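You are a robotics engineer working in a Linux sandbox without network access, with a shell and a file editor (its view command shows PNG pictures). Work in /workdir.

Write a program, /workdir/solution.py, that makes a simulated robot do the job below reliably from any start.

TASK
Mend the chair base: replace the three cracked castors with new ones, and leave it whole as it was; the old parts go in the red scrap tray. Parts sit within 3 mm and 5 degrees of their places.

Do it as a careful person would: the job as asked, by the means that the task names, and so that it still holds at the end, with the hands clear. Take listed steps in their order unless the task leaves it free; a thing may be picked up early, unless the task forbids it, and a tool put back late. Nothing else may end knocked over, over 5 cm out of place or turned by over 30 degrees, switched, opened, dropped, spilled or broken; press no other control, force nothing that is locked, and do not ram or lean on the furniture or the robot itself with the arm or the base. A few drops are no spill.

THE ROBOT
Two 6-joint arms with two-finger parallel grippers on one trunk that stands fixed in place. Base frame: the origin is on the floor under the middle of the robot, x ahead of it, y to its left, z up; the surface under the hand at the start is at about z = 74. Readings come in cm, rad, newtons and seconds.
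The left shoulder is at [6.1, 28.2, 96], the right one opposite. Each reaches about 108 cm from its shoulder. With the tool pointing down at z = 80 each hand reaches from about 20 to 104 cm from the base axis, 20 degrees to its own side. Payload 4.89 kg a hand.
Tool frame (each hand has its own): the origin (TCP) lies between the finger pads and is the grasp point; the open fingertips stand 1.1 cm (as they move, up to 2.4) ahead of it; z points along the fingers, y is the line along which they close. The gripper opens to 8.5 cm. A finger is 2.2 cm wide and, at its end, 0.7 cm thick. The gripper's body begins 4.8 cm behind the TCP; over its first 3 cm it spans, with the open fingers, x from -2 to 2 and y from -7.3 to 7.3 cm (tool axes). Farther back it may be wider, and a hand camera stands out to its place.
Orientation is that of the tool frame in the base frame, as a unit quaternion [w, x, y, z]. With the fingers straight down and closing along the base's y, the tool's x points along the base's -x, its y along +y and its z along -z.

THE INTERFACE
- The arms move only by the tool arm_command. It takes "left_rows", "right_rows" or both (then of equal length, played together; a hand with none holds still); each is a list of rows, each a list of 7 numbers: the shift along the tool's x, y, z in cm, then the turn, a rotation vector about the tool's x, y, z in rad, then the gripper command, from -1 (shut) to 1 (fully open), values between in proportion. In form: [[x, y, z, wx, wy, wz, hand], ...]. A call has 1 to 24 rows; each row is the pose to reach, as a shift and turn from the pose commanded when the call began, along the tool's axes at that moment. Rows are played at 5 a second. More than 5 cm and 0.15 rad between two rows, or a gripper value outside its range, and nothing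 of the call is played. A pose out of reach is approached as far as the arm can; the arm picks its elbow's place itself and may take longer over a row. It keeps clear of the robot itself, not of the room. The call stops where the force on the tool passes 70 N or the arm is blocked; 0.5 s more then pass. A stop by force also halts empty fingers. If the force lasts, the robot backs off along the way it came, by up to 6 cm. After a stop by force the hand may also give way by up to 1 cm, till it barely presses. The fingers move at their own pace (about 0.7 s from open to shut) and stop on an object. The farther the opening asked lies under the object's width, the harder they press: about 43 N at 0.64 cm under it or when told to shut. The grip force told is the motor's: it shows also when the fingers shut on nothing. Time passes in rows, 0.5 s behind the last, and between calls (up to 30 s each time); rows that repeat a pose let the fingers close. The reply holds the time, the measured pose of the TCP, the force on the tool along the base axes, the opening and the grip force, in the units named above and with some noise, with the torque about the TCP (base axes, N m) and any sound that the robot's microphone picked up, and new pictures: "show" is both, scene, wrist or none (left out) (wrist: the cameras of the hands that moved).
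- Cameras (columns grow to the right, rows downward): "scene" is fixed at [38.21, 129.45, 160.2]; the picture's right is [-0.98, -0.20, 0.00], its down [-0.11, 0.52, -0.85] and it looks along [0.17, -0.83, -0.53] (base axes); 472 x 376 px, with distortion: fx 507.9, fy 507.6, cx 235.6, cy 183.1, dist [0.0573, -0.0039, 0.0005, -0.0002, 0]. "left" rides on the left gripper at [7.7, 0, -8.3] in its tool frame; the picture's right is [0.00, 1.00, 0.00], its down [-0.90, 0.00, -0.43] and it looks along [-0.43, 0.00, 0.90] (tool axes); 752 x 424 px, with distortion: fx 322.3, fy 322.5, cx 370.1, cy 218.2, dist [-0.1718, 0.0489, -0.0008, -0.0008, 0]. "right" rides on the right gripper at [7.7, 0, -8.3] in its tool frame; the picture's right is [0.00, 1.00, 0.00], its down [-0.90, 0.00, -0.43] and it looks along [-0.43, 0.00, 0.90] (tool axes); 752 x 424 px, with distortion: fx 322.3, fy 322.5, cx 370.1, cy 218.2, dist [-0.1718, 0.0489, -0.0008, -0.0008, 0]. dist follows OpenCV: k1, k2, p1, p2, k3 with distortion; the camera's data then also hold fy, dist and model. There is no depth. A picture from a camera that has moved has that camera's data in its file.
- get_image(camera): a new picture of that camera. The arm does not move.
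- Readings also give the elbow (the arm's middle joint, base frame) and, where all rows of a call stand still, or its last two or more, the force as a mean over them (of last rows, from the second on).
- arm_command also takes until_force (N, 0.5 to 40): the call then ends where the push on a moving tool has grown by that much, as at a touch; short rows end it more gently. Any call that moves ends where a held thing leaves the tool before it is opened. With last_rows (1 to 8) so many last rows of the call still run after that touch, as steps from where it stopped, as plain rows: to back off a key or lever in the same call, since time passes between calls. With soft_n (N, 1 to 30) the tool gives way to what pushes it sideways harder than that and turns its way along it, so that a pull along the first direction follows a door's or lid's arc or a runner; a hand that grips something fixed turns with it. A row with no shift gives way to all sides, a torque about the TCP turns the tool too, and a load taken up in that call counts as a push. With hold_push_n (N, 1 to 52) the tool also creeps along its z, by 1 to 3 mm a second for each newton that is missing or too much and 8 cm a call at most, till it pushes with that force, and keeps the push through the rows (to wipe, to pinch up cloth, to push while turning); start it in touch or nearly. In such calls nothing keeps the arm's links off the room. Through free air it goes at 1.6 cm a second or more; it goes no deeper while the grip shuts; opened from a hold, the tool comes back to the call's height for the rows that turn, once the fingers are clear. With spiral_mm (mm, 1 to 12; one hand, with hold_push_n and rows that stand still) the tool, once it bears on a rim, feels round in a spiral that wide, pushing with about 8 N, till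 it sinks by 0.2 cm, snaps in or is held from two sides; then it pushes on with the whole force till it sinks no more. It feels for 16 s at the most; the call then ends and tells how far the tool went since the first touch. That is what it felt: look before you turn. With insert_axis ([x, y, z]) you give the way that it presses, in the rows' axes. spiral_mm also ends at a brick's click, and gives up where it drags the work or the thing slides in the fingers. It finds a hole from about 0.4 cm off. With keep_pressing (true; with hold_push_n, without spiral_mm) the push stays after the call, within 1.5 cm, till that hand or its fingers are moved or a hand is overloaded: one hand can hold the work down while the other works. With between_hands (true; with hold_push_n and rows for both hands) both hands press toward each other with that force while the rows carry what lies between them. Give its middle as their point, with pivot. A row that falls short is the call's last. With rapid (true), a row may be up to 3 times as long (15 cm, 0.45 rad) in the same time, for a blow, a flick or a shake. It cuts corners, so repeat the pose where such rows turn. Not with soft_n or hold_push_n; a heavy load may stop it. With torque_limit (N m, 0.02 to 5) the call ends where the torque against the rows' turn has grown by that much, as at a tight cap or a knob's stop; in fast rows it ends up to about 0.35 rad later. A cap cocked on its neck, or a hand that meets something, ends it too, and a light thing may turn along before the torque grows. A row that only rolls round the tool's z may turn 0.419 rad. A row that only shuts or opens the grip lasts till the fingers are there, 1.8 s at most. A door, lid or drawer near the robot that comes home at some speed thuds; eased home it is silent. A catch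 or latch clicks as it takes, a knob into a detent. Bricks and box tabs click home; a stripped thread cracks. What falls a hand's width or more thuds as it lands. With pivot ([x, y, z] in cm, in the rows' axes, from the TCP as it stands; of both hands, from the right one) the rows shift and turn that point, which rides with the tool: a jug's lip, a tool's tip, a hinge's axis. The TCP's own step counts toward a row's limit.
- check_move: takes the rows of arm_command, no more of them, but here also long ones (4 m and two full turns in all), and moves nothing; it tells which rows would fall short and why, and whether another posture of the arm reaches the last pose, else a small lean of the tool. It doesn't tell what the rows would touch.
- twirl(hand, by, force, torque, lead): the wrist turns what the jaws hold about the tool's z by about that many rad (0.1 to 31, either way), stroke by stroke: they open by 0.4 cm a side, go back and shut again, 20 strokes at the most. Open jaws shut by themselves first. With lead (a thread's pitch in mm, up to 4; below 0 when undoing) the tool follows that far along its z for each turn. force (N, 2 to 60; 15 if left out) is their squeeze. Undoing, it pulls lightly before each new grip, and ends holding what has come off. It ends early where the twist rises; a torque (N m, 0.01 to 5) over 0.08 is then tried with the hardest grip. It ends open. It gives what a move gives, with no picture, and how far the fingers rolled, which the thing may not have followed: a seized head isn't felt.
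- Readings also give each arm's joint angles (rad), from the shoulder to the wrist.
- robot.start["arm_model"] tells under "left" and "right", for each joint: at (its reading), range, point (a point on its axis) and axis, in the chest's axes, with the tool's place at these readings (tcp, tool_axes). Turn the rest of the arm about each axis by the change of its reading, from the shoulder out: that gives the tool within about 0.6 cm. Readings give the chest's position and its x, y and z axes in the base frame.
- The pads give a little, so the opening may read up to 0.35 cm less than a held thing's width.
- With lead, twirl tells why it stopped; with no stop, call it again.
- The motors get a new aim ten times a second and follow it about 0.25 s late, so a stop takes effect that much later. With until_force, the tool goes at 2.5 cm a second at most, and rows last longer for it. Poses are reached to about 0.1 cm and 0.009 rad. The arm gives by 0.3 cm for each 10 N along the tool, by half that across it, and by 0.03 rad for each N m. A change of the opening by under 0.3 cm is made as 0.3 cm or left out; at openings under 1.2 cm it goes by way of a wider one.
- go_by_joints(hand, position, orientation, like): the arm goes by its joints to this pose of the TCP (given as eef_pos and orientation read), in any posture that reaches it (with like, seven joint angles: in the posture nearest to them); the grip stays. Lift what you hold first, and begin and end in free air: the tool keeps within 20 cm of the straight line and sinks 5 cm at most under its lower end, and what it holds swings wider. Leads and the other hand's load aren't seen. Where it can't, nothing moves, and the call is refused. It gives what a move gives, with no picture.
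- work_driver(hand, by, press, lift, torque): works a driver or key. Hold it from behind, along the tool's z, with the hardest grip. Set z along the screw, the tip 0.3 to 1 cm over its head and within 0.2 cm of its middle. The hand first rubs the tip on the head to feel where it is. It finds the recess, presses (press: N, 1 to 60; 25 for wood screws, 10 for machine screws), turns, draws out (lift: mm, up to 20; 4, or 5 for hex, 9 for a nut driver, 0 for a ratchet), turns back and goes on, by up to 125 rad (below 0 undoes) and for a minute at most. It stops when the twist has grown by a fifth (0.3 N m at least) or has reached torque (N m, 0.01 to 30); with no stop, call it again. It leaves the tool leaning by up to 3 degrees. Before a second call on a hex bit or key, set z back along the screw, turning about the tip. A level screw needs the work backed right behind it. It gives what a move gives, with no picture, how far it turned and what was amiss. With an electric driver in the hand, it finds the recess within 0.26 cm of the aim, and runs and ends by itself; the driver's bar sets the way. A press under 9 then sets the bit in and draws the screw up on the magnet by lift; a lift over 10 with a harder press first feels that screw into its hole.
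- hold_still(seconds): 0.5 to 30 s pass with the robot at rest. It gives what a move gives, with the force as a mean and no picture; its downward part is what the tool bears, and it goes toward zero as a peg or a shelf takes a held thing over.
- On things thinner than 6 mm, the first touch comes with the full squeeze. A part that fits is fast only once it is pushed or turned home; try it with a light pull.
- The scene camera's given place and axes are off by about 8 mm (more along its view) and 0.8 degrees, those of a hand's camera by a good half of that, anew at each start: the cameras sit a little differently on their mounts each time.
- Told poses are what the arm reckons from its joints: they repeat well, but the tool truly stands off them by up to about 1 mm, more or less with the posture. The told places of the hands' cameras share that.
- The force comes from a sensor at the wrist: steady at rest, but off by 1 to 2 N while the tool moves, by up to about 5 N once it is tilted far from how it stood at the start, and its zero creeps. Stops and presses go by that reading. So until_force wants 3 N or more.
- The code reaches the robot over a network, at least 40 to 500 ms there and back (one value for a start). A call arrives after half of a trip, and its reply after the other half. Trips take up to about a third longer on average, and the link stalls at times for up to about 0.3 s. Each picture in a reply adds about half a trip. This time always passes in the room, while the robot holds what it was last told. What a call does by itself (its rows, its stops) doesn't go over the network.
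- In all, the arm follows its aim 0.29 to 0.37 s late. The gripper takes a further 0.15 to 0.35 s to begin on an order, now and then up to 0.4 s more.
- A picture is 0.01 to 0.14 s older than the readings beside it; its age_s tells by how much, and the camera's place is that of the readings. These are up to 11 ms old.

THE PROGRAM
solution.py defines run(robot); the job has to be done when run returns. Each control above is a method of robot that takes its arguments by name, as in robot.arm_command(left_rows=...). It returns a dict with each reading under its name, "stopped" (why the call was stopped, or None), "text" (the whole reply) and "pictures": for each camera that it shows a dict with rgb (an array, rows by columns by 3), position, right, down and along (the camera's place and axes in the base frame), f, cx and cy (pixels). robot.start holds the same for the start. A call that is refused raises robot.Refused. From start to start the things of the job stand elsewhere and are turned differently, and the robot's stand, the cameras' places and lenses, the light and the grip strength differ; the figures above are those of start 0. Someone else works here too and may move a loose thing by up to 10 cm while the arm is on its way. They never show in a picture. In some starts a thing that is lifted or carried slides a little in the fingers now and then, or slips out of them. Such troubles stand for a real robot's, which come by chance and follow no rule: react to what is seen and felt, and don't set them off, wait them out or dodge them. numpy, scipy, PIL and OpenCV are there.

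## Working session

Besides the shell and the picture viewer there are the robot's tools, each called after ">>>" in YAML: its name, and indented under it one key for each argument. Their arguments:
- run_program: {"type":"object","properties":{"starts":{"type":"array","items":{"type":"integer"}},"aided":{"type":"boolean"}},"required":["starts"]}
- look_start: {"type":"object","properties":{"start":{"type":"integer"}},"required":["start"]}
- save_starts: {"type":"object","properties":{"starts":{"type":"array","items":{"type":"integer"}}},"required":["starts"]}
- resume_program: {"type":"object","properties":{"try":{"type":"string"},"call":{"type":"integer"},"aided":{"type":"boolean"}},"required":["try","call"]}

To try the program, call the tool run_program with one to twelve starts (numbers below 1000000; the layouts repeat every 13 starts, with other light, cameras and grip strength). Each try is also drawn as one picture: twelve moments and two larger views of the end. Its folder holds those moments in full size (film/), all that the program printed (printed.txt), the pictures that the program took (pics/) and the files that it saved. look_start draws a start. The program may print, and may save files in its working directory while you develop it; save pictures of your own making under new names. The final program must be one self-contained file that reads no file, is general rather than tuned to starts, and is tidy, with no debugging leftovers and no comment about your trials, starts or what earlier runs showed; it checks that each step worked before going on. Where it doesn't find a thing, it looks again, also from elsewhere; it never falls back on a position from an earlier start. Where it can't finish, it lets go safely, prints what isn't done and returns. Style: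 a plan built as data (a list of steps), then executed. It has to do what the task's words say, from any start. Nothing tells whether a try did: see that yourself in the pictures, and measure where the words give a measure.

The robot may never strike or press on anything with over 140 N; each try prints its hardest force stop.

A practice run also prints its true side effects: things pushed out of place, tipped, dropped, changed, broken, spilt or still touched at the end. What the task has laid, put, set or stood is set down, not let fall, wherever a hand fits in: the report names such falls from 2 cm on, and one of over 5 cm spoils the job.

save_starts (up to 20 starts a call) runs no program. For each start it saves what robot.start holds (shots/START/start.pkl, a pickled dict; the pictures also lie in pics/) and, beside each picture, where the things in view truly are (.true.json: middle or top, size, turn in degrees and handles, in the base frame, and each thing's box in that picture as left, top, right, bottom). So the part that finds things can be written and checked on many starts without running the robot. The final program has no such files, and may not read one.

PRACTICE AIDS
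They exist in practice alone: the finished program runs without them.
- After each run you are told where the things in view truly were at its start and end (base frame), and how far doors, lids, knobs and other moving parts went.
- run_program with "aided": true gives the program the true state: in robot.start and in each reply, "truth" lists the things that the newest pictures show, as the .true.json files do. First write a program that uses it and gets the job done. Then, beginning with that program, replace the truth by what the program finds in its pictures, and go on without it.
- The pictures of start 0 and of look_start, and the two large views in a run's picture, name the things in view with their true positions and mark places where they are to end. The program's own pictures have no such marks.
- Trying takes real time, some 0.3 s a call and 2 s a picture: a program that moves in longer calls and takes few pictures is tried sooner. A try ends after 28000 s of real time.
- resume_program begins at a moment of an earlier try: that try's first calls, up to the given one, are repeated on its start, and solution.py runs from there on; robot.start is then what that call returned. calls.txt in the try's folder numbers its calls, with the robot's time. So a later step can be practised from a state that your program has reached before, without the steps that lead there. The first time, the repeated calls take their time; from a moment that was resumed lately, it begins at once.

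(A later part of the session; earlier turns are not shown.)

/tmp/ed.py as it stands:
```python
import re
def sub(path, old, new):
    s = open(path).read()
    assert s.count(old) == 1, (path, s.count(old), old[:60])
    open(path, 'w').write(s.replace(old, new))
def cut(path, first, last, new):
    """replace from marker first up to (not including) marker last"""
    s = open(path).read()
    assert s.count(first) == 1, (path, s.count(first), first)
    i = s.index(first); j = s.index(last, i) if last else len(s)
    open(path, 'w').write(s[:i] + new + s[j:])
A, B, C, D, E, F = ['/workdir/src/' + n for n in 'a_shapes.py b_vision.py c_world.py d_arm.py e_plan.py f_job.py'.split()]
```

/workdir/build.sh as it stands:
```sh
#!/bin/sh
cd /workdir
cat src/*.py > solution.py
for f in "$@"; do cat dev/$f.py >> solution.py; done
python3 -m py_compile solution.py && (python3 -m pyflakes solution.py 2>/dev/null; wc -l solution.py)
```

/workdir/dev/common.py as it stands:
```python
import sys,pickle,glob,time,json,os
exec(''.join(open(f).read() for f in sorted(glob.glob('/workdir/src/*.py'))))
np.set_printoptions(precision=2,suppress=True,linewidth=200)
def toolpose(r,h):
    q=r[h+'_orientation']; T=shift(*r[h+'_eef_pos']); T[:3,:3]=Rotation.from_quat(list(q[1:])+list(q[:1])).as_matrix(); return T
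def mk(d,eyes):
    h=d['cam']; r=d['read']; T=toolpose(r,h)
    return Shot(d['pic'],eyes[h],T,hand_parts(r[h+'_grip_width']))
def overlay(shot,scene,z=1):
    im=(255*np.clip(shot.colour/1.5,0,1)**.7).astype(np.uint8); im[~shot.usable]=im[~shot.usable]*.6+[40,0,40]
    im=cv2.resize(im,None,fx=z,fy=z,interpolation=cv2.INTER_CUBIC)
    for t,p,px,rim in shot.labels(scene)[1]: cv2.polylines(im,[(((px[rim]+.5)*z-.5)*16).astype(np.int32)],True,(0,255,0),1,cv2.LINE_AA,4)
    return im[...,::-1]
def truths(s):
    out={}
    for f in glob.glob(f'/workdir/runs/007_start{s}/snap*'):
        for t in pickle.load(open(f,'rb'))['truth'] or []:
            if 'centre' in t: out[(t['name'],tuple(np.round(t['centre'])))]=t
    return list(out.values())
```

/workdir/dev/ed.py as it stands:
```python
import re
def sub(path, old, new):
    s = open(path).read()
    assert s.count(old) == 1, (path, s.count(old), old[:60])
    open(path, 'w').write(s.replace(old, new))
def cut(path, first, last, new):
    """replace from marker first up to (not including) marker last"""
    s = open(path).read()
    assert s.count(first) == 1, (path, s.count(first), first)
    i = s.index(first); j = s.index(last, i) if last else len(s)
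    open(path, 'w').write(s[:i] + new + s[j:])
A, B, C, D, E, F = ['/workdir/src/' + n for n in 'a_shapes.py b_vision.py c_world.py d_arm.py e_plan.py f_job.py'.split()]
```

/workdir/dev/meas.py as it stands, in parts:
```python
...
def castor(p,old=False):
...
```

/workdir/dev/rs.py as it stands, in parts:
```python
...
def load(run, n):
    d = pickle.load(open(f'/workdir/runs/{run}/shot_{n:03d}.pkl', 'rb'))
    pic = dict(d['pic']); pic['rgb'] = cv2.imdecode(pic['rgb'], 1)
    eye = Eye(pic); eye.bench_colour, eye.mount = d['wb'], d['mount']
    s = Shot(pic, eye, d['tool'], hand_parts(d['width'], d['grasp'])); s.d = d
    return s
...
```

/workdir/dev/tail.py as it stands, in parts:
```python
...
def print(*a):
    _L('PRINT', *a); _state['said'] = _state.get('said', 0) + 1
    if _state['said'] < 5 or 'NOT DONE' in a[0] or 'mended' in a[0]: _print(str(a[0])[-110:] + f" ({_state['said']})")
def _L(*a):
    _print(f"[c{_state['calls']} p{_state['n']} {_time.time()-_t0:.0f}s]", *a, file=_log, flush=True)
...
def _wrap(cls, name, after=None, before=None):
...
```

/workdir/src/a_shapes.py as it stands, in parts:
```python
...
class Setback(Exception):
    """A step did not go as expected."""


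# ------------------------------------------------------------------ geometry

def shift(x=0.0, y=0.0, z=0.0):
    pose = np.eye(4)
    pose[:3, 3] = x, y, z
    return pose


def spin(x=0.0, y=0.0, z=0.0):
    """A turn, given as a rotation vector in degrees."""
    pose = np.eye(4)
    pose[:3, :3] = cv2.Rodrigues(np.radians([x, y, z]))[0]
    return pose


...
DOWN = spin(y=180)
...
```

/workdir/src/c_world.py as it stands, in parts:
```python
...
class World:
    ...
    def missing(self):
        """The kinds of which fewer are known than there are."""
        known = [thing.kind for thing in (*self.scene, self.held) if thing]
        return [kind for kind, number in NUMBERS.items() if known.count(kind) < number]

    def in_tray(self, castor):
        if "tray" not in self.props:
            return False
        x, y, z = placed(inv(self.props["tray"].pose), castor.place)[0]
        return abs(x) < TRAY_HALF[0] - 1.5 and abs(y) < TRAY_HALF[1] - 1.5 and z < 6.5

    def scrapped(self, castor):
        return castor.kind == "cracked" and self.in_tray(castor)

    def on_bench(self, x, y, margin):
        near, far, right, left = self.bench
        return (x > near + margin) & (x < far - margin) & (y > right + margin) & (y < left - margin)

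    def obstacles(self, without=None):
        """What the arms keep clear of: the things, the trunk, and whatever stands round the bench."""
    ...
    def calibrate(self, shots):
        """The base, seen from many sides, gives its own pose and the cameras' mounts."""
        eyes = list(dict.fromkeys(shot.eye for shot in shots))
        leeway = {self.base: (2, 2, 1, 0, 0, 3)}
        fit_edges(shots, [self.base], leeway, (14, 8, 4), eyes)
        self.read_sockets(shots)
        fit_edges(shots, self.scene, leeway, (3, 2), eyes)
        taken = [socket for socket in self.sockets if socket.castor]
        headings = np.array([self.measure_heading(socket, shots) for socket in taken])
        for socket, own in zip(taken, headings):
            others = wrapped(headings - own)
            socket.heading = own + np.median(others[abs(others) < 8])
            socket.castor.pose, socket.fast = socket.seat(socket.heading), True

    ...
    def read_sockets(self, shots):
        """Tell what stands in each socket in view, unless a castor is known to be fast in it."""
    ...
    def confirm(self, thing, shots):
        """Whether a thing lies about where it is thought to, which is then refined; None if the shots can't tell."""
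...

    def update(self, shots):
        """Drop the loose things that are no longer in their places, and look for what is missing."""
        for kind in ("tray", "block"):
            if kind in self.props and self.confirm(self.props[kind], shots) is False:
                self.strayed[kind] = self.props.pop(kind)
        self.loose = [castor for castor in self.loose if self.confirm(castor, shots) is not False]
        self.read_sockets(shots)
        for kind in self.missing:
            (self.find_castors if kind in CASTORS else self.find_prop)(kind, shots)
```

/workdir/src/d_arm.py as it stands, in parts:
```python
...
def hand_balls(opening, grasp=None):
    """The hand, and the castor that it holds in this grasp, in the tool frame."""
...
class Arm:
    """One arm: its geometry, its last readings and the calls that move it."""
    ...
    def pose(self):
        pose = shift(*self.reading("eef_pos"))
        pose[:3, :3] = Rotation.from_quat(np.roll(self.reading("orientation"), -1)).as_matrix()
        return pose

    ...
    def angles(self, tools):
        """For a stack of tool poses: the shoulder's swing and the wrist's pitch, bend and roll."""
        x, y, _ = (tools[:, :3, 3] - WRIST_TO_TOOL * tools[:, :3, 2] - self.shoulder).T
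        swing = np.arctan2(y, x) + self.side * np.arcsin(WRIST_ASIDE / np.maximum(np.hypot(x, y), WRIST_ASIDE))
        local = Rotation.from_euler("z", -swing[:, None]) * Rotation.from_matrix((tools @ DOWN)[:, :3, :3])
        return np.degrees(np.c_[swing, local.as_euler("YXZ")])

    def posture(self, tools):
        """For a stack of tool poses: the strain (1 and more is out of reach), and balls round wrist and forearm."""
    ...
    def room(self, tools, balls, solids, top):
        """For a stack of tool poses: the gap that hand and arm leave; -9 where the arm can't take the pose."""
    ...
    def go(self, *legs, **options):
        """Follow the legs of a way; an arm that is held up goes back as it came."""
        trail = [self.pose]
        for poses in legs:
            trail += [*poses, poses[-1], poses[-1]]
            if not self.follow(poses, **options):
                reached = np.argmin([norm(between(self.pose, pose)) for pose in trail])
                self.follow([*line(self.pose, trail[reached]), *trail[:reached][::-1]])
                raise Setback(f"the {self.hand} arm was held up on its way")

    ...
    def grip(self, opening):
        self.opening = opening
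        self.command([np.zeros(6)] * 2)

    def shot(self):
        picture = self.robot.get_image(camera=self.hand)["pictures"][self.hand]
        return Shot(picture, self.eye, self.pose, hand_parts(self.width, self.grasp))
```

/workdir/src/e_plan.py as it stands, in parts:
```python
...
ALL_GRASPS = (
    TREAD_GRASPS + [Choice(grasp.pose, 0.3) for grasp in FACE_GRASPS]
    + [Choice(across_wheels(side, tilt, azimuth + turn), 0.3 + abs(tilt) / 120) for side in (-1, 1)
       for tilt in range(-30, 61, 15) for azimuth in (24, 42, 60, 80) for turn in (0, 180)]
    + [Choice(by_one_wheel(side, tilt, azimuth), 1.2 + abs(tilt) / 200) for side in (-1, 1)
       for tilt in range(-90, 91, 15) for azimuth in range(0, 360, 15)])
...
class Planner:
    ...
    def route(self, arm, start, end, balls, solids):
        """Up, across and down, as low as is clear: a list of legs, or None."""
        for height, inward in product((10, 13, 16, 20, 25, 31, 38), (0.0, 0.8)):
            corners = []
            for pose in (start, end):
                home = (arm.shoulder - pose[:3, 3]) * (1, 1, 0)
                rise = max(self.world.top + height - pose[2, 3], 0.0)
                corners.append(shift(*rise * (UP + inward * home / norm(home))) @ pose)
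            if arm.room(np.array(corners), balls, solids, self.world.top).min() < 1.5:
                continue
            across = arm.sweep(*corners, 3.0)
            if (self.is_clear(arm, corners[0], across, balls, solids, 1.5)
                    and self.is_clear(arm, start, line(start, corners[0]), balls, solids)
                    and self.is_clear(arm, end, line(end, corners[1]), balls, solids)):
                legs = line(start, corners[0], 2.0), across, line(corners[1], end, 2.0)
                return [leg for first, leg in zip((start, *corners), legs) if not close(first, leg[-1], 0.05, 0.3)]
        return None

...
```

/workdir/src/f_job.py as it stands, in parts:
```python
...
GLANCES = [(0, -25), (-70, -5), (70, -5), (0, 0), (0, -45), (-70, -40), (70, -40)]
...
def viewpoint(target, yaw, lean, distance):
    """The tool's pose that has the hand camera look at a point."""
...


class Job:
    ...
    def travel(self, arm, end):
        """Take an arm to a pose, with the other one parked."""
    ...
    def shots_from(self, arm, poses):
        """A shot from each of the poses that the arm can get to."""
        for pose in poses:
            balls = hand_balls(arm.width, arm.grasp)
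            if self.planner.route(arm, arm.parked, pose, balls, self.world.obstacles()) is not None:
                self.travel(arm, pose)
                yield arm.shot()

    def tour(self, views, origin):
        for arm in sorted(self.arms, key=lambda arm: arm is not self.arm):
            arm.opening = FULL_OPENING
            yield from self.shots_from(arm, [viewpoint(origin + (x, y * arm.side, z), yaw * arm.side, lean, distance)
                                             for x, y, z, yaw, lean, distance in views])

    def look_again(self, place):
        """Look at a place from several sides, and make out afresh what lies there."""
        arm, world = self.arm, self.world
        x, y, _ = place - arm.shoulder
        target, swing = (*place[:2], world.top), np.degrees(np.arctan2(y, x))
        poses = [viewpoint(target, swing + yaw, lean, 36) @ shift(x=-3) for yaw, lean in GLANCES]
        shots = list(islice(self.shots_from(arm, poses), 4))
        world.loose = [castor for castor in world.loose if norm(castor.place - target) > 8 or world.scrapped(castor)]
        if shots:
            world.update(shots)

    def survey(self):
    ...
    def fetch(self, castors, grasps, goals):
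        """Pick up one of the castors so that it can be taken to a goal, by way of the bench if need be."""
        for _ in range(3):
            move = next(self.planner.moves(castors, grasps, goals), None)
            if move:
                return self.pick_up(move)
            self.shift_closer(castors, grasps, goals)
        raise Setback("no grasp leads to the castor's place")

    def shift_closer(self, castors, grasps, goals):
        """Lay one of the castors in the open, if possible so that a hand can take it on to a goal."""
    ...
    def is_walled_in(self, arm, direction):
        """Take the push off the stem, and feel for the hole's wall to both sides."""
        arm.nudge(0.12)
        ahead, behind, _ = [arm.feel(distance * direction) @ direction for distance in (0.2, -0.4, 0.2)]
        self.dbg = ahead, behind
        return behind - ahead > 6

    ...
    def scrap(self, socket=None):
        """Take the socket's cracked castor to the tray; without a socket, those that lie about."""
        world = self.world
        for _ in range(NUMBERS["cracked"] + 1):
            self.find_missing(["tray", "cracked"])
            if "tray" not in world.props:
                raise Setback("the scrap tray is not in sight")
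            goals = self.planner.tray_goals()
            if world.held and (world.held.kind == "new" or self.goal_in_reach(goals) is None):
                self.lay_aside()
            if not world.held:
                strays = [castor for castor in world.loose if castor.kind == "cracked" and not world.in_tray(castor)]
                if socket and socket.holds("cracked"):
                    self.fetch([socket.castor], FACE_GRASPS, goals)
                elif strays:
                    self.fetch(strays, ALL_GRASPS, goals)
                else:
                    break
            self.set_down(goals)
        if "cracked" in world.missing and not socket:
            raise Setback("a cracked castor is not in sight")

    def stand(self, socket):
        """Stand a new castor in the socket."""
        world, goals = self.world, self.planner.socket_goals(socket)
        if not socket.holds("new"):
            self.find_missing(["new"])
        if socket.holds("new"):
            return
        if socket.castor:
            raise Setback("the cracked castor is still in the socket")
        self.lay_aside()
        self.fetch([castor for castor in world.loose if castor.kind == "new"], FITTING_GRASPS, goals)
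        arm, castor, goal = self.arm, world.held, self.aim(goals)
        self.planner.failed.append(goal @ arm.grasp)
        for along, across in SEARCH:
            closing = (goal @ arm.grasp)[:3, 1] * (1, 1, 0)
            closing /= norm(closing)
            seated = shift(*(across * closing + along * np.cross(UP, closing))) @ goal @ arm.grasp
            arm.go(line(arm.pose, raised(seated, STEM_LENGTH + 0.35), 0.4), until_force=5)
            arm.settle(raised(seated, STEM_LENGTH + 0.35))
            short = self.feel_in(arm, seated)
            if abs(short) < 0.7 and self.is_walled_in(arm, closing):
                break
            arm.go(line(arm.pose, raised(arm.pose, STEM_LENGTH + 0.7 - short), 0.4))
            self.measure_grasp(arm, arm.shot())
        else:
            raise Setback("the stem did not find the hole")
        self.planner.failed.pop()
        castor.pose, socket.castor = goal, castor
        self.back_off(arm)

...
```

View /workdir/a.png

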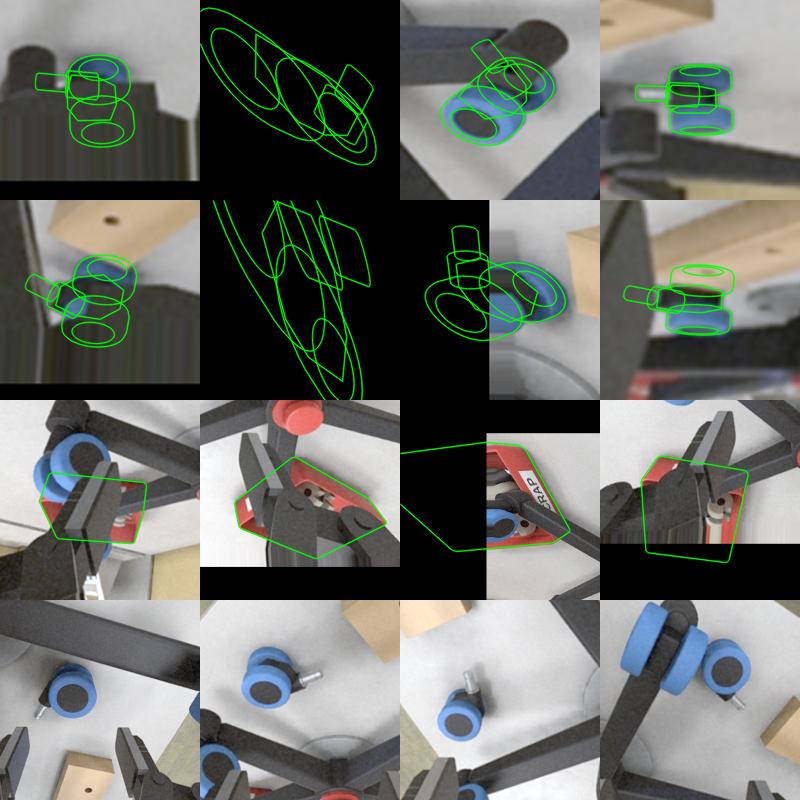

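```bash
cd /workdir && export OMP_NUM_THREADS=1 OPENBLAS_NUM_THREADS=1 && cat > /tmp/d3.py <<'EOF'
exec(open('/workdir/dev/rs.py').read())
st=pickle.load(open('/workdir/shots/6/start.pkl','rb'))
class R: start=st
arm=Arm(R,'left')
place=np.array([79.07,-20.06,74.]); x,y,_=place-arm.shoulder; swing=np.degrees(np.arctan2(y,x))
for yaw,lean in GLANCES:
    p=viewpoint(place,swing+yaw,lean,36)@shift(x=-3)
    print(yaw,lean,p[:3,3],arm.angles(p[None])[0],arm.posture(p[None])[0])
print(st['arm_model']['left']['range'])
EOF
python3 /tmp/d3.py; sed -n '180,186p' runs/013_start32/calls.txt | cut -c1-400; ls runs/013_start32 | grep -v "shot_\|held_"
```

```text
0 -25 [ 67.97 -10.63  93.92] [-29.47 -24.61  -4.57  -9.87] [0.]
-70 -5 [ 81.46 -13.62  97.7 ] [-26.87  -0.57  -4.97 -83.44] [1.]
70 -5 [ 73.1  -23.46  97.7 ] [-37.27  -1.96   4.6   66.85] [1.]
0 0 [ 75.43 -16.97  98.21] [-31.88  -0.     0.    -8.46] [1.]
0 -45 [63.45 -6.79 87.74] [-27.04 -44.22  -9.36  -9.49] [0.]
-70 -40 [85.75 -2.04 89.47] [ -10.52    8.14  -39.3  -102.73] [1.]
70 -40 [ 62.37 -29.57  89.47] [-53.05  -6.08  39.61  80.52] [0.99]
[[-2.96706, 2.96706], [-1.65806, 1.95477], [0.0, 0.0], [0.03491, 2.86234], [-1.15192, 4.76475], [-2.96706, 2.96706], [-3.05433, 3.05433]]
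180 433.3 s get_image
181 436.9 s arm_command
182 439.2 s arm_command
183 441.3 s arm_command
184 447.0 s arm_command
185 448.7 s arm_command
186 450.0 s arm_command
calls.txt
film
film.png
log.txt
pics
printed.txt
solution.py
```

```bash
cd /workdir && export OMP_NUM_THREADS=1 OPENBLAS_NUM_THREADS=1 && cat > /tmp/d3.py <<'EOF'
exec(open('/workdir/dev/rs.py').read())
st=pickle.load(open('/workdir/shots/6/start.pkl','rb'))
class R: start=st
arm=Arm(R,'left'); print(arm.shoulder)
for p in ([66.94,-9.74,112],[71.85,-13.99,103.45],[71.55,-13.71,104.12],[75.43,-16.97,98.21]):
    t=shift(*p)@spin(z=-40.3)@DOWN
    s,b=arm.posture(t[None]); cuff=b[0,4,:3]; print(s, norm(cuff-arm.shoulder))
EOF
python3 /tmp/d3.py; grep -E "^\[c(17[5-9]|18[0-3]) " runs/013_start32/log.txt | cut -c1-150
```

```text
[ 5.99 42.   96.  ]
[0.95] 79.69967568161083
[1.] 81.77173939874588
[1.] 81.65215564287739
[1.] 84.3510659900566
[c175 p27 491s]    . l 2 [ 78.69 -19.4   79.71] F [-0.6  4.6 -1.9] w 6.29  
[c176 p27 493s]    . l 8 [ 76.91 -16.34  85.76] F [-0.5  4.6 -1.8] w 6.29  
[c177 p28 494s] confirm new [ 78.99 -20.03  76.35] True [-0.01 -0.03  0.    0.    0.    0.  ] err [ 0.   -0.04  0.05] tilt 90.0/90
[c178 p28 498s]    . l 24 [ 68.59 -11.02  93.31] F [-0.4  3.2 -2.1] w 6.29  
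[c179 p28 499s]    . l 2 [ 68.01 -10.59  93.93] F [ 0.7  3.6 -2.5] w 6.29  
[c181 p29 503s]    . l 12 [ 56.97  -1.25 112.03] F [-0.4  3.  -2.1] w 6.29  
[c182 p29 505s]    . l 6 [ 66.94  -9.74 111.99] F [-0.2  1.4 -0.4] w 6.29  
[c183 p29 507s]    . l 9 [ 71.85 -13.99 103.45] F [ 0.1  0.9 -0.3] w 6.29  
```

```bash
cd /workdir && cat > /tmp/e5.py <<'EOF'
exec(open('/workdir/dev/ed.py').read())
sub(A, '''    """A step did not go as expected."""
''', '''    """A step did not go as expected."""


class HeldUp(Setback):
    """An arm did not get to where it was sent."""
''')
sub(D, '''raise Setback(f"the {self.hand} arm was held up''', '''raise HeldUp(f"the {self.hand} arm was held up''')
sub(E, '''        for height, inward in product((10, 13''', '''        if arm.room(end[None], balls, solids, self.world.top) < 0:
            return None
        for height, inward in product((10, 13''')
cut(F, '''        for pose in poses:
            balls = hand_balls(arm.width, arm.grasp)''', '''    def tour(self''', '''        for pose in poses:
            balls, solids = hand_balls(max(arm.width, arm.opening), arm.grasp), self.world.obstacles()
            roomy = arm.room(pose[None], balls, solids, self.world.top) > 1.5
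            if roomy and self.planner.route(arm, arm.parked, pose, balls, solids) is not None:
                with suppress(HeldUp):
                    self.travel(arm, pose)
                    yield arm.shot()

''')
sub(F, '''        if shots:
            world.update(shots)
''', '''        if shots:
            world.update(shots, [thing for thing in world.scene if norm(thing.place - target) > 20])
''')
cut(C, '''    def update(self, shots):''', '''        self.read_sockets(shots)
        for kind in self.missing:''', '''    def update(self, shots, trusted=()):
        """Drop the loose things that are no longer in their places, and look for what is missing."""
        def is_gone(thing):
            return thing not in trusted and self.confirm(thing, shots) is False

        for kind in ("tray", "block"):
            if kind in self.props and is_gone(self.props[kind]):
                self.strayed[kind] = self.props.pop(kind)
        self.loose = [castor for castor in self.loose if not is_gone(castor)]
''')
sub(C, '''    def on_bench(self, x, y, margin):''', '''    def lying_about(self, kind):
        return [castor for castor in self.loose if castor.kind == kind and not self.scrapped(castor)]

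    def on_bench(self, x, y, margin):''')
sub(F, '''            self.shift_closer(castors, grasps, goals)
''', '''            self.shift_closer(castors, grasps, goals)
            castors = self.world.lying_about(castors[0].kind)
''')
sub(F, '''                strays = [castor for castor in world.loose if castor.kind == "cracked" and not world.in_tray(castor)]
''', '')
sub(F, '''                elif strays:
                    self.fetch(strays, ALL_GRASPS, goals)''', '''                elif world.lying_about("cracked"):
                    self.fetch(world.lying_about("cracked"), ALL_GRASPS, goals)''')
sub(F, '''self.fetch([castor for castor in world.loose if castor.kind == "new"], FITTING''', '''self.fetch(world.lying_about("new"), FITTING''')
sub(F, '''(0.2, -0.4, 0.2)]''', '''(0.3, -0.6, 0.3)]''')
sub(F, '''behind - ahead > 6''', '''behind - ahead > 4.5''')
EOF
python3 /tmp/e5.py; ./build.sh tail; grep -h "heading" runs/013_start2[0-4]/log.txt | awk '{print $5,$6,$7,$9}' | tr '\n' ';'; grep -h "FEEL" runs/013_*/log.txt | awk '{print $6}' | tr '\n' ' '; grep -c "press_with" runs/013_*/log.txt | tr '\n' ' '
```

```text
1753 solution.py
0 new -0.1 0.0;1 cracked 0.1 0.0;2 cracked 0.2 0.0;3 cracked -0.5 0.0;4 new 0.3 0.0;0 new -0.2 0.1;1 new -0.8 0.1;2 new 0.1 0.1;3 new 0.2 0.1;4 new 0.2 0.1;0 new -0.1 0.0;1 cracked 0.3 0.0;2 cracked 0.3 0.0;3 cracked -0.3 0.0;4 new -0.0 0.0;0 new 0.1 -0.0;1 new 0.3 -0.0;2 new 0.4 -0.0;3 new -1.1 -0.0;4 new -0.1 -0.0;0 new -0.2 0.0;1 cracked 0.3 0.0;2 cracked 0.2 0.0;3 cracked -0.4 0.0;4 new 0.2 0.0;0 new -0.3 0.2;1 new 0.4 0.2;2 new -0.8 0.2;3 new -0.7 0.2;4 new 0.2 0.2;0 new -0.4 0.0;1 cracked 0.1 0.0;2 cracked -0.3 0.0;3 cracked -0.2 0.0;4 new 0.2 0.0;0 new -0.4 -0.2;1 new -0.7 -0.2;2 new -0.5 -0.2;3 new -0.5 -0.2;4 new 0.3 -0.2;0 new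 -0.5 0.0;1 cracked 0.5 0.0;2 cracked 0.1 0.0;3 cracked -0.0 0.0;4 new -0.3 0.0;0 new -0.6 -0.0;1 new -0.0 -0.0;2 new -0.6 -0.0;3 new -0.0 -0.0;4 new -0.3 -0.0;0.05 0.01 0.12 0.14 0.03 0.08 0.08 0.08 0.15 -0.02 0.04 0.04 0.02 -0.03 0.01 0.03 0.08 0.06 0.18 0.08 0.1 0.05 0.18 0.03 0.08 0.08 0.09 0.07 0.06 0.09 0.1 2.13 2.16 0.08 0.14 0.08 0.28 0.63 0.04 0.12 0.04 0.12 0.07 2.11 2.12 0.06 2.13 2.11 2.13 2.13 2.13 2.15 0.07 runs/013_start20/log.txt:0 runs/013_start21/log.txt:0 runs/013_start22/log.txt:0 runs/013_start23/log.txt:0 runs/013_start24/log.txt:0 runs/013_start25/log.txt:0 runs/013_start26/log.txt:0 runs/013_start27/log.txt:0 runs/013_start28/log.txt:0 runs/013_start29/log.txt:0 runs/013_start31/log.txt:0 runs/013_start32/log.txt:0 
```

```bash
cd /workdir && cat > dev/slips.py <<'EOF'
import glob,re,sys
for f in sorted(g for a in sys.argv[1:] for g in glob.glob(f'/workdir/runs/{a}*/log.txt')):
    L=open(f).read().split('\n')
    for i,l in enumerate(L):
        if 'SETBACK the castor slipped' in l:
            pick=[x for x in L[:i] if 'PICK' in x][-1]; pos=[x for x in L[:i] if ']    .' in x][-1]
            kind=pick.split('PICK')[1].split()[1]
            found=[x for x in L[i:] if 'FOUND '+kind in x and 'True' in x][:1]
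            v=lambda s:re.sub(r'\s+',' ',re.findall(r'\[[-\d. ]+\]',s)[0])
            print(f.split('/')[-2],kind,v(pick),'at',v(pos),'->',found and v(found[0]), found and found[0].split('tilt')[-1][-12:], found and 'after %d shots'%(int(found[0].split()[1][1:])-int(l.split()[1][1:])))
EOF
python3 dev/slips.py 012 013
```

```text
012_start9 cracked [37.67 -5. 85.75] at [ 42.01 -16.87 93.96] -> [ 47.41 -18.16 76.3 ]  90.0/90 after 4 shots
013_start20 new [50.42 50.49 76.31] at [50.19 50.69 86.19] -> [77.47 15.16 76.31]  90.0/90 after 4 shots
013_start23 new [61.79 42.78 76.43] at [74.56 43.01 84.45] -> [74.23 47.47 76.43]  90.0/90 after 4 shots
013_start26 new [67.79 49.48 76.31] at [64.85 43.39 87.39] -> [59.63 55.6 76.31]  90.0/90 after 4 shots
013_start31 new [55.57 51.92 76.32] at [55.24 51.92 89.96] -> [54. 46.46 76.47]  110.9/111 after 4 shots
013_start31 new [62.94 58. 76.32] at [62.84 58.16 89.99] -> [69.92 60.98 76.55]  113.2/111 after 4 shots
```

```bash
cd /workdir && cat > dev/drop.py <<'EOF'

# ---- test hook: let go of the castor in mid-carry now and then, to exercise the recovery
_rng = np.random.default_rng(); _state['drops'] = 0; _state['countdown'] = None
_go = Arm.go; _follow = Arm.follow
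def _carry_before(self, goals): _state['carrying'] = _state['drops'] < 3 and _rng.random() < .5
_wrap(Job, 'carry', lambda *a: _state.update(carrying=False, countdown=None), _carry_before)
def _go2(self, *legs, **k):
    if _state.get('carrying') and self.grasp is not None and sum(map(len, legs)) > 5:
        _state['carrying'] = False; _state['countdown'] = int(_rng.integers(2, sum(map(len, legs))))
    return _go(self, *legs, **k)
def _follow2(self, poses, **k):
    n = _state['countdown']
    if n is not None and self.grasp is not None:
        if n < len(poses):
            _state['countdown'] = None; _state['drops'] += 1
            _follow(self, poses[:n + 1]); _L('FORCED DROP')
            g, self.grasp = self.grasp, None
            with suppress(Setback): self.grip(6.0)
            with suppress(Setback): self.grip(0.0)
            self.grasp = g
            self.grip(0.0)
            return _follow(self, poses[n:], **k)
        _state['countdown'] -= len(poses)
    return _follow(self, poses, **k)
Arm.go = _go2; Arm.follow = _follow2
_state['said'] = 10
EOF
./build.sh tail drop
```

```text
1779 solution.py
```

>>> run_program:
  starts: [33,34,35,36,37,38,39,40,41,42,43,44]
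  aided: true

```text
start 33: the program ran to its end; ended at 864 s after 373 calls; force stops 0; side effects: none; picture: runs/014_start33/film.png
truly, at the start (base frame, cm): blue castor middle [51.9, 50.4, 76.3], turned -13.0 degrees; blue castor middle [58.8, 5.2, 76.3], turned 54.0 degrees; blue castor middle [95.1, -13.9, 84.3], turned -90.0 degrees; blue castor middle [95.1, 13.9, 84.3], turned -90.0 degrees; blue castor middle [76.2, 14.6, 76.3], turned -176.0 degrees; cracked castor middle [52.4, 0.0, 84.3], turned -90.0 degrees; cracked castor middle [68.7, -22.4, 84.3], turned -90.0 degrees; cracked castor middle [68.7, 22.4, 84.3], turned -90.0 degrees; scrap tray top [62.0, -38.5, 74.4], turned -90.0 degrees; red scrap tray middle [62.0, -38.5, 76.7], turned -90.0 degrees; castor block middle [58.8, 23.9, 75.4], turned -100.0 degrees
truly, at the end (base frame, cm): blue castor middle [68.7, -22.4, 84.3], turned -90.0 degrees; blue castor middle [52.4, 0.0, 84.3], turned -90.0 degrees; blue castor middle [95.1, -13.9, 84.3], turned -90.0 degrees; blue castor middle [95.1, 13.9, 84.3], turned -90.0 degrees; blue castor middle [68.7, 22.4, 84.3], turned -90.0 degrees; cracked castor middle [70.6, -42.0, 77.3], turned -180.0 degrees; cracked castor middle [57.5, -36.6, 76.0], turned -131.0 degrees; cracked castor middle [66.2, -34.9, 76.0], turned -9.0 degrees; scrap tray top [62.0, -38.6, 74.4], turned -90.0 degrees
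The chair base is mended. (15)

start 34: the program ran to its end; ended at 854 s after 394 calls; force stops 0; side effects: none; picture: runs/014_start34/film.png
truly, at the start (base frame, cm): blue castor middle [75.5, 17.3, 76.3], turned 168.0 degrees; blue castor middle [74.2, 32.4, 76.3], turned -68.0 degrees; blue castor middle [90.1, -13.9, 84.3], turned -90.0 degrees; blue castor middle [90.1, 13.9, 84.3], turned -90.0 degrees; blue castor middle [47.9, 9.1, 76.3], turned -123.0 degrees; cracked castor middle [47.4, 0.0, 84.3], turned -90.0 degrees; cracked castor middle [63.7, -22.4, 84.3], turned -90.0 degrees; cracked castor middle [63.7, 22.4, 84.3], turned -90.0 degrees; scrap tray top [72.9, -30.6, 74.4], turned -34.0 degrees; red scrap tray middle [72.9, -30.6, 76.7], turned -34.0 degrees; castor block middle [50.8, 30.0, 75.4], turned -90.0 degrees; chair base leaflet middle [97.9, 39.0, 87.3], turned -90.0 degrees
truly, at the end (base frame, cm): blue castor middle [63.7, -22.4, 84.3], turned -90.0 degrees; blue castor middle [63.7, 22.4, 84.3], turned -90.0 degrees; blue castor middle [90.1, -13.9, 84.3], turned -90.0 degrees; blue castor middle [90.1, 13.9, 84.3], turned -90.0 degrees; blue castor middle [47.4, 0.0, 84.3], turned -90.0 degrees; cracked castor middle [74.1, -23.6, 76.0], turned -152.0 degrees; cracked castor middle [71.3, -35.9, 76.0], turned -146.0 degrees; cracked castor middle [81.2, -28.7, 76.7], turned -166.0 degrees; scrap tray top [73.2, -31.0, 74.4], turned -33.0 degrees
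The chair base is mended. (14)

start 35: the program ran to its end; ended at 738 s after 301 calls; force stops 0; side effects: castor worn0 was dropped, not set down; castor worn4 was dropped, not set down; picture: runs/014_start35/film.png
truly, at the start (base frame, cm): blue castor middle [44.7, 45.1, 76.3], turned 153.0 degrees; blue castor middle [51.8, 30.1, 76.3], turned 42.0 degrees; blue castor middle [80.1, -18.9, 84.3], turned -90.0 degrees; blue castor middle [80.1, 8.9, 84.3], turned -90.0 degrees; blue castor middle [43.5, 5.9, 76.3], turned -180.0 degrees; cracked castor middle [37.4, -5.0, 84.3], turned -90.0 degrees; cracked castor middle [53.7, -27.4, 84.3], turned -90.0 degrees; cracked castor middle [53.7, 17.4, 84.3], turned -90.0 degrees; scrap tray top [47.0, -43.5, 74.4], turned -90.0 degrees; chair base leaflet middle [80.0, 34.8, 87.3], turned -91.0 degrees; castor block middle [40.8, 25.0, 75.4], turned -90.0 degrees; red scrap tray middle [47.0, -43.5, 76.7], turned -90.0 degrees
truly, at the end (base frame, cm): blue castor middle [37.4, -5.0, 84.3], turned -90.0 degrees; blue castor middle [53.7, -27.4, 84.3], turned -90.0 degrees; blue castor middle [80.1, -18.9, 84.3], turned -90.0 degrees; blue castor middle [80.1, 8.9, 84.3], turned -90.0 degrees; blue castor middle [53.7, 17.4, 84.3], turned -90.0 degrees; cracked castor middle [53.9, -41.5, 76.7], turned -128.0 degrees; cracked castor middle [40.0, -41.0, 76.7], turned -138.0 degrees; cracked castor middle [44.8, -46.9, 76.0], turned 180.0 degrees; scrap tray top [46.9, -43.5, 74.4], turned -90.0 degrees
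The chair base is mended. (14)

start 36: the program ran to its end; ended at 878 s after 382 calls; force stops 0; side effects: none; picture: runs/014_start36/film.png
truly, at the start (base frame, cm): blue castor middle [86.5, 32.2, 76.3], turned -71.0 degrees; blue castor middle [62.5, 44.2, 76.3], turned 57.0 degrees; blue castor middle [95.1, -8.9, 84.3], turned -90.0 degrees; blue castor middle [95.1, 18.9, 84.3], turned -90.0 degrees; blue castor middle [77.1, 21.0, 76.3], turned 22.0 degrees; cracked castor middle [52.4, 5.0, 84.3], turned -90.0 degrees; cracked castor middle [68.7, -17.4, 84.3], turned -90.0 degrees; cracked castor middle [68.7, 27.4, 84.3], turned -90.0 degrees; scrap tray top [62.0, -33.5, 74.4], turned -90.0 degrees; castor block middle [55.4, 36.4, 75.4], turned -93.0 degrees; red scrap tray middle [62.0, -33.5, 76.7], turned -90.0 degrees
truly, at the end (base frame, cm): blue castor middle [68.7, -17.5, 84.3], turned -90.0 degrees; blue castor middle [68.7, 27.5, 84.3], turned -90.0 degrees; blue castor middle [95.1, -8.9, 84.3], turned -90.0 degrees; blue castor middle [95.1, 18.9, 84.3], turned -90.0 degrees; blue castor middle [52.4, 5.0, 84.3], turned -89.0 degrees; cracked castor middle [69.1, -30.2, 76.0], turned 159.0 degrees; cracked castor middle [54.1, -31.7, 76.0], turned -171.0 degrees; cracked castor middle [63.0, -29.5, 78.4], turned -161.0 degrees; scrap tray top [62.0, -33.5, 74.4], turned -90.0 degrees
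The chair base is mended. (14)

start 37: the program ran to its end; ended at 1117 s after 451 calls; force stops 0; side effects: none; picture: runs/014_start37/film.png
truly, at the start (base frame, cm): blue castor middle [47.2, 55.1, 76.3], turned -158.0 degrees; blue castor middle [65.9, 18.1, 76.3], turned -22.0 degrees; blue castor middle [85.1, -8.9, 84.3], turned -90.0 degrees; blue castor middle [85.1, 18.9, 84.3], turned -90.0 degrees; blue castor middle [57.5, 36.7, 76.3], turned -144.0 degrees; cracked castor middle [42.4, 5.0, 84.3], turned -90.0 degrees; cracked castor middle [58.7, -17.4, 84.3], turned -90.0 degrees; cracked castor middle [58.7, 27.4, 84.3], turned -90.0 degrees; scrap tray top [64.5, -22.2, 74.4], turned 136.0 degrees; castor block middle [45.8, 35.0, 75.4], turned -90.0 degrees; chair base leaflet middle [92.9, 44.3, 87.3], turned -91.0 degrees; red scrap tray middle [64.5, -22.2, 76.7], turned 136.0 degrees
truly, at the end (base frame, cm): blue castor middle [58.7, 27.5, 84.3], turned -90.0 degrees; blue castor middle [42.4, 5.0, 84.3], turned -89.0 degrees; blue castor middle [85.1, -8.9, 84.3], turned -90.0 degrees; blue castor middle [85.1, 18.9, 84.3], turned -90.0 degrees; blue castor middle [58.7, -17.5, 84.3], turned -90.0 degrees; cracked castor middle [70.0, -21.1, 76.7], turned 104.0 degrees; cracked castor middle [57.7, -24.8, 76.0], turned -104.0 degrees; cracked castor middle [65.5, -28.8, 76.0], turned -14.0 degrees; scrap tray top [64.7, -22.4, 74.4], turned 136.0 degrees
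The chair base is mended. (18)

start 38: the program ran to its end; ended at 3334 s after 1340 calls; force stops 0; side effects: castor on the floor; picture: runs/014_start38/film.png
truly, at the start (base frame, cm): blue castor middle [58.5, 43.0, 76.3], turned 166.0 degrees; blue castor middle [51.8, 6.4, 76.3], turned 58.0 degrees; blue castor middle [85.1, -13.9, 84.3], turned -90.0 degrees; blue castor middle [85.1, 13.9, 84.3], turned -90.0 degrees; blue castor middle [57.2, 31.3, 76.3], turned 79.0 degrees; cracked castor middle [42.4, 0.0, 84.3], turned -90.0 degrees; cracked castor middle [58.7, -22.4, 84.3], turned -90.0 degrees; cracked castor middle [58.7, 22.4, 84.3], turned -90.0 degrees; scrap tray top [52.0, -38.5, 74.4], turned -90.0 degrees; castor block middle [45.8, 30.0, 75.4], turned -90.0 degrees; red scrap tray middle [52.0, -38.5, 76.7], turned -90.0 degrees; chair base leaflet middle [92.9, 39.0, 87.3], turned -90.0 degrees
truly, at the end (base frame, cm): blue castor middle [58.7, -22.5, 84.3], turned -91.0 degrees; blue castor middle [85.1, -13.9, 84.3], turned -90.0 degrees; blue castor middle [85.1, 13.9, 84.3], turned -90.0 degrees; blue castor middle [42.4, 0.0, 84.3], turned -90.0 degrees; cracked castor middle [60.3, -35.4, 76.0], turned -180.0 degrees; cracked castor middle [45.2, -35.3, 76.0], turned -150.0 degrees; cracked castor middle [55.6, -42.3, 76.0], turned 179.0 degrees; scrap tray top [51.9, -38.9, 74.4], turned -90.0 degrees
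NOT DONE: stand a new castor in leg 2
NOT DONE: press the castor of leg 2 home (30)

start 39: the program ran to its end; ended at 3607 s after 1577 calls; force stops 0; side effects: castor on the floor; picture: runs/014_start39/film.png
truly, at the start (base frame, cm): blue castor middle [69.1, 48.8, 76.3], turned -36.0 degrees; blue castor middle [49.5, 16.0, 76.3], turned 172.0 degrees; blue castor middle [90.1, -8.9, 84.3], turned -90.0 degrees; blue castor middle [90.1, 18.9, 84.3], turned -90.0 degrees; blue castor middle [52.3, -5.6, 76.3], turned -162.0 degrees; cracked castor middle [47.4, 5.0, 84.3], turned -90.0 degrees; cracked castor middle [63.7, -17.4, 84.3], turned -90.0 degrees; cracked castor middle [63.7, 27.4, 84.3], turned -90.0 degrees; scrap tray top [57.0, -33.5, 74.4], turned -90.0 degrees; red scrap tray middle [57.0, -33.5, 76.7], turned -90.0 degrees; castor block middle [50.8, 35.0, 75.4], turned -90.0 degrees
truly, at the end (base frame, cm): blue castor middle [17.9, 49.7, 2.9], turned -32.0 degrees; blue castor middle [63.7, -17.5, 84.3], turned -91.0 degrees; blue castor middle [90.1, -8.9, 84.3], turned -90.0 degrees; blue castor middle [90.1, 18.9, 84.3], turned -90.0 degrees; blue castor middle [47.4, 5.0, 84.3], turned -90.0 degrees; cracked castor middle [65.2, -31.5, 76.7], turned -170.0 degrees; cracked castor middle [50.4, -30.3, 76.0], turned -150.0 degrees; cracked castor middle [60.8, -37.3, 76.0], turned 180.0 degrees; scrap tray top [57.0, -33.8, 74.4], turned -91.0 degrees
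NOT DONE: stand a new castor in leg 2
NOT DONE: press the castor of leg 2 home (33)

start 40: the program ran to its end; ended at 784 s after 329 calls; force stops 0; side effects: none; picture: runs/014_start40/film.png
truly, at the start (base frame, cm): blue castor middle [53.3, 32.1, 76.3], turned -26.0 degrees; blue castor middle [43.9, 27.7, 78.1], turned 97.0 degrees; blue castor middle [85.1, -13.9, 84.3], turned -90.0 degrees; blue castor middle [85.1, 13.9, 84.3], turned -90.0 degrees; blue castor middle [72.6, 18.4, 76.3], turned -144.0 degrees; cracked castor middle [42.4, 0.0, 84.3], turned -90.0 degrees; cracked castor middle [58.7, -22.4, 84.3], turned -90.0 degrees; cracked castor middle [58.7, 22.4, 84.3], turned -90.0 degrees; scrap tray top [57.8, -32.3, 74.4], turned -56.0 degrees; red scrap tray middle [57.8, -32.3, 76.7], turned -56.0 degrees; castor block middle [42.4, 32.3, 75.4], turned -96.0 degrees; chair base leaflet middle [92.9, 39.0, 87.3], turned -90.0 degrees
truly, at the end (base frame, cm): blue castor middle [58.7, 22.4, 84.3], turned -90.0 degrees; blue castor middle [58.7, -22.4, 84.3], turned -90.0 degrees; blue castor middle [85.1, -13.9, 84.3], turned -90.0 degrees; blue castor middle [85.1, 13.9, 84.3], turned -90.0 degrees; blue castor middle [42.4, 0.0, 84.3], turned -90.0 degrees; cracked castor middle [48.9, -34.2, 77.3], turned 34.0 degrees; cracked castor middle [69.0, -33.4, 78.3], turned 33.0 degrees; cracked castor middle [63.4, -24.5, 76.7], turned -152.0 degrees; scrap tray top [57.8, -32.3, 74.4], turned -57.0 degrees
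The chair base is mended. (14)

start 41: the program ran to its end; ended at 4506 s after 1655 calls; force stops 0; side effects: castor on the floor; picture: runs/014_start41/film.png
truly, at the start (base frame, cm): blue castor middle [42.6, 4.3, 76.3], turned -14.0 degrees; blue castor middle [70.4, 9.5, 76.3], turned 29.0 degrees; blue castor middle [85.1, -18.9, 84.3], turned -90.0 degrees; blue castor middle [85.1, 8.9, 84.3], turned -90.0 degrees; blue castor middle [52.2, 2.7, 76.3], turned 59.0 degrees; cracked castor middle [42.4, -5.0, 84.3], turned -90.0 degrees; cracked castor middle [58.7, -27.4, 84.3], turned -90.0 degrees; cracked castor middle [58.7, 17.4, 84.3], turned -90.0 degrees; scrap tray top [64.0, -36.5, 74.4], turned -145.0 degrees; castor block middle [45.8, 25.0, 75.4], turned -90.0 degrees; red scrap tray middle [64.0, -36.5, 76.7], turned -145.0 degrees; chair base leaflet middle [92.9, 34.0, 87.3], turned -90.0 degrees
truly, at the end (base frame, cm): blue castor middle [42.4, -5.0, 84.3], turned -91.0 degrees; blue castor middle [58.7, -27.5, 84.3], turned -91.0 degrees; blue castor middle [85.1, -18.9, 84.3], turned -90.0 degrees; blue castor middle [85.1, 8.9, 84.3], turned -90.0 degrees; blue castor middle [32.5, 2.9, 2.9], turned -40.0 degrees; cracked castor middle [57.5, -33.8, 76.0], turned -116.0 degrees; cracked castor middle [65.1, -44.1, 76.0], turned -25.0 degrees; cracked castor middle [68.2, -36.4, 76.0], turned -55.0 degrees; scrap tray top [64.0, -36.5, 74.4], turned -145.0 degrees
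NOT DONE: stand a new castor in leg 2
NOT DONE: press the castor of leg 2 home (33)

start 42: the program ran to its end; ended at 773 s after 365 calls; force stops 2, the hardest at 106 N; side effects: none; picture: runs/014_start42/film.png
truly, at the start (base frame, cm): blue castor middle [59.7, 38.9, 76.3], turned -179.0 degrees; blue castor middle [76.5, 23.5, 76.3], turned 158.0 degrees; blue castor middle [90.1, -23.8, 84.3], turned -90.0 degrees; blue castor middle [90.1, 3.9, 84.3], turned -90.0 degrees; blue castor middle [50.6, -0.4, 76.3], turned 170.0 degrees; cracked castor middle [47.4, -10.0, 84.3], turned -90.0 degrees; cracked castor middle [63.7, -32.4, 84.3], turned -90.0 degrees; cracked castor middle [63.7, 12.5, 84.3], turned -90.0 degrees; scrap tray top [57.0, -48.5, 74.4], turned -90.0 degrees; castor block middle [50.8, 20.0, 75.4], turned -90.0 degrees; red scrap tray middle [57.0, -48.5, 76.7], turned -90.0 degrees; chair base leaflet middle [92.8, 29.3, 87.3], turned -92.0 degrees
truly, at the end (base frame, cm): blue castor middle [63.7, -32.4, 84.3], turned -90.0 degrees; blue castor middle [47.4, -10.0, 84.3], turned -90.0 degrees; blue castor middle [90.1, -23.8, 84.3], turned -90.0 degrees; blue castor middle [90.1, 3.9, 84.3], turned -90.0 degrees; blue castor middle [63.7, 12.5, 84.3], turned -90.0 degrees; cracked castor middle [65.1, -46.3, 77.3], turned -1.0 degrees; cracked castor middle [50.0, -51.6, 76.7], turned 133.0 degrees; cracked castor middle [59.3, -53.2, 76.0], turned -61.0 degrees; scrap tray top [56.9, -49.4, 74.4], turned -90.0 degrees
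The chair base is mended. (16)

start 43: the program ran to its end; ended at 1113 s after 469 calls; force stops 0; side effects: none; picture: runs/014_start43/film.png
truly, at the start (base frame, cm): blue castor middle [66.8, 44.5, 76.3], turned -34.0 degrees; blue castor middle [60.8, 26.0, 76.3], turned 31.0 degrees; blue castor middle [80.1, -3.9, 84.3], turned -90.0 degrees; blue castor middle [80.1, 23.9, 84.3], turned -90.0 degrees; blue castor middle [52.0, 45.8, 76.3], turned 35.0 degrees; cracked castor middle [37.4, 10.0, 84.3], turned -90.0 degrees; cracked castor middle [53.7, -12.4, 84.3], turned -90.0 degrees; cracked castor middle [53.7, 32.4, 84.3], turned -90.0 degrees; scrap tray top [47.0, -28.5, 74.4], turned -90.0 degrees; castor block middle [40.8, 40.0, 75.4], turned -90.0 degrees; red scrap tray middle [47.0, -28.5, 76.7], turned -90.0 degrees
truly, at the end (base frame, cm): blue castor middle [53.7, -12.4, 84.3], turned -90.0 degrees; blue castor middle [37.4, 10.0, 84.3], turned -90.0 degrees; blue castor middle [80.1, -3.9, 84.3], turned -90.0 degrees; blue castor middle [80.1, 23.9, 84.3], turned -90.0 degrees; blue castor middle [53.7, 32.4, 84.3], turned -90.0 degrees; cracked castor middle [55.7, -25.4, 77.3], turned 4.0 degrees; cracked castor middle [40.3, -25.1, 76.0], turned -150.0 degrees; cracked castor middle [49.6, -23.3, 76.7], turned 71.0 degrees; scrap tray top [47.0, -28.5, 74.4], turned -90.0 degrees
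The chair base is mended. (16)

start 44: the program ran to its end; ended at 2879 s after 1008 calls; force stops 0; side effects: castor worn4 on the floor; castor worn4 was dropped, not set down; picture: runs/014_start44/film.png
truly, at the start (base frame, cm): blue castor middle [58.7, 41.0, 76.3], turned -33.0 degrees; blue castor middle [45.2, 58.4, 76.3], turned -23.0 degrees; blue castor middle [85.1, -3.9, 84.3], turned -90.0 degrees; blue castor middle [85.1, 23.9, 84.3], turned -90.0 degrees; blue castor middle [57.1, 51.7, 76.3], turned -11.0 degrees; cracked castor middle [42.4, 10.0, 84.3], turned -90.0 degrees; cracked castor middle [58.7, -12.4, 84.3], turned -90.0 degrees; cracked castor middle [58.7, 32.4, 84.3], turned -90.0 degrees; scrap tray top [52.0, -28.5, 74.4], turned -90.0 degrees; castor block middle [45.8, 40.0, 75.4], turned -90.0 degrees; red scrap tray middle [52.0, -28.5, 76.7], turned -90.0 degrees
truly, at the end (base frame, cm): blue castor middle [58.7, -12.5, 84.3], turned -90.0 degrees; blue castor middle [42.4, 10.0, 84.3], turned -90.0 degrees; blue castor middle [85.1, -3.9, 84.3], turned -90.0 degrees; blue castor middle [85.1, 23.9, 84.3], turned -90.0 degrees; blue castor middle [58.7, 32.4, 84.3], turned -90.0 degrees; cracked castor middle [58.6, -25.1, 76.0], turned 150.0 degrees; cracked castor middle [45.3, -25.3, 76.0], turned -150.0 degrees; cracked castor middle [32.7, -19.5, 2.3], turned -140.0 degrees; scrap tray top [52.0, -28.5, 74.4], turned -90.0 degrees
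NOT DONE: scrap the cracked castors that have strayed (31)
```

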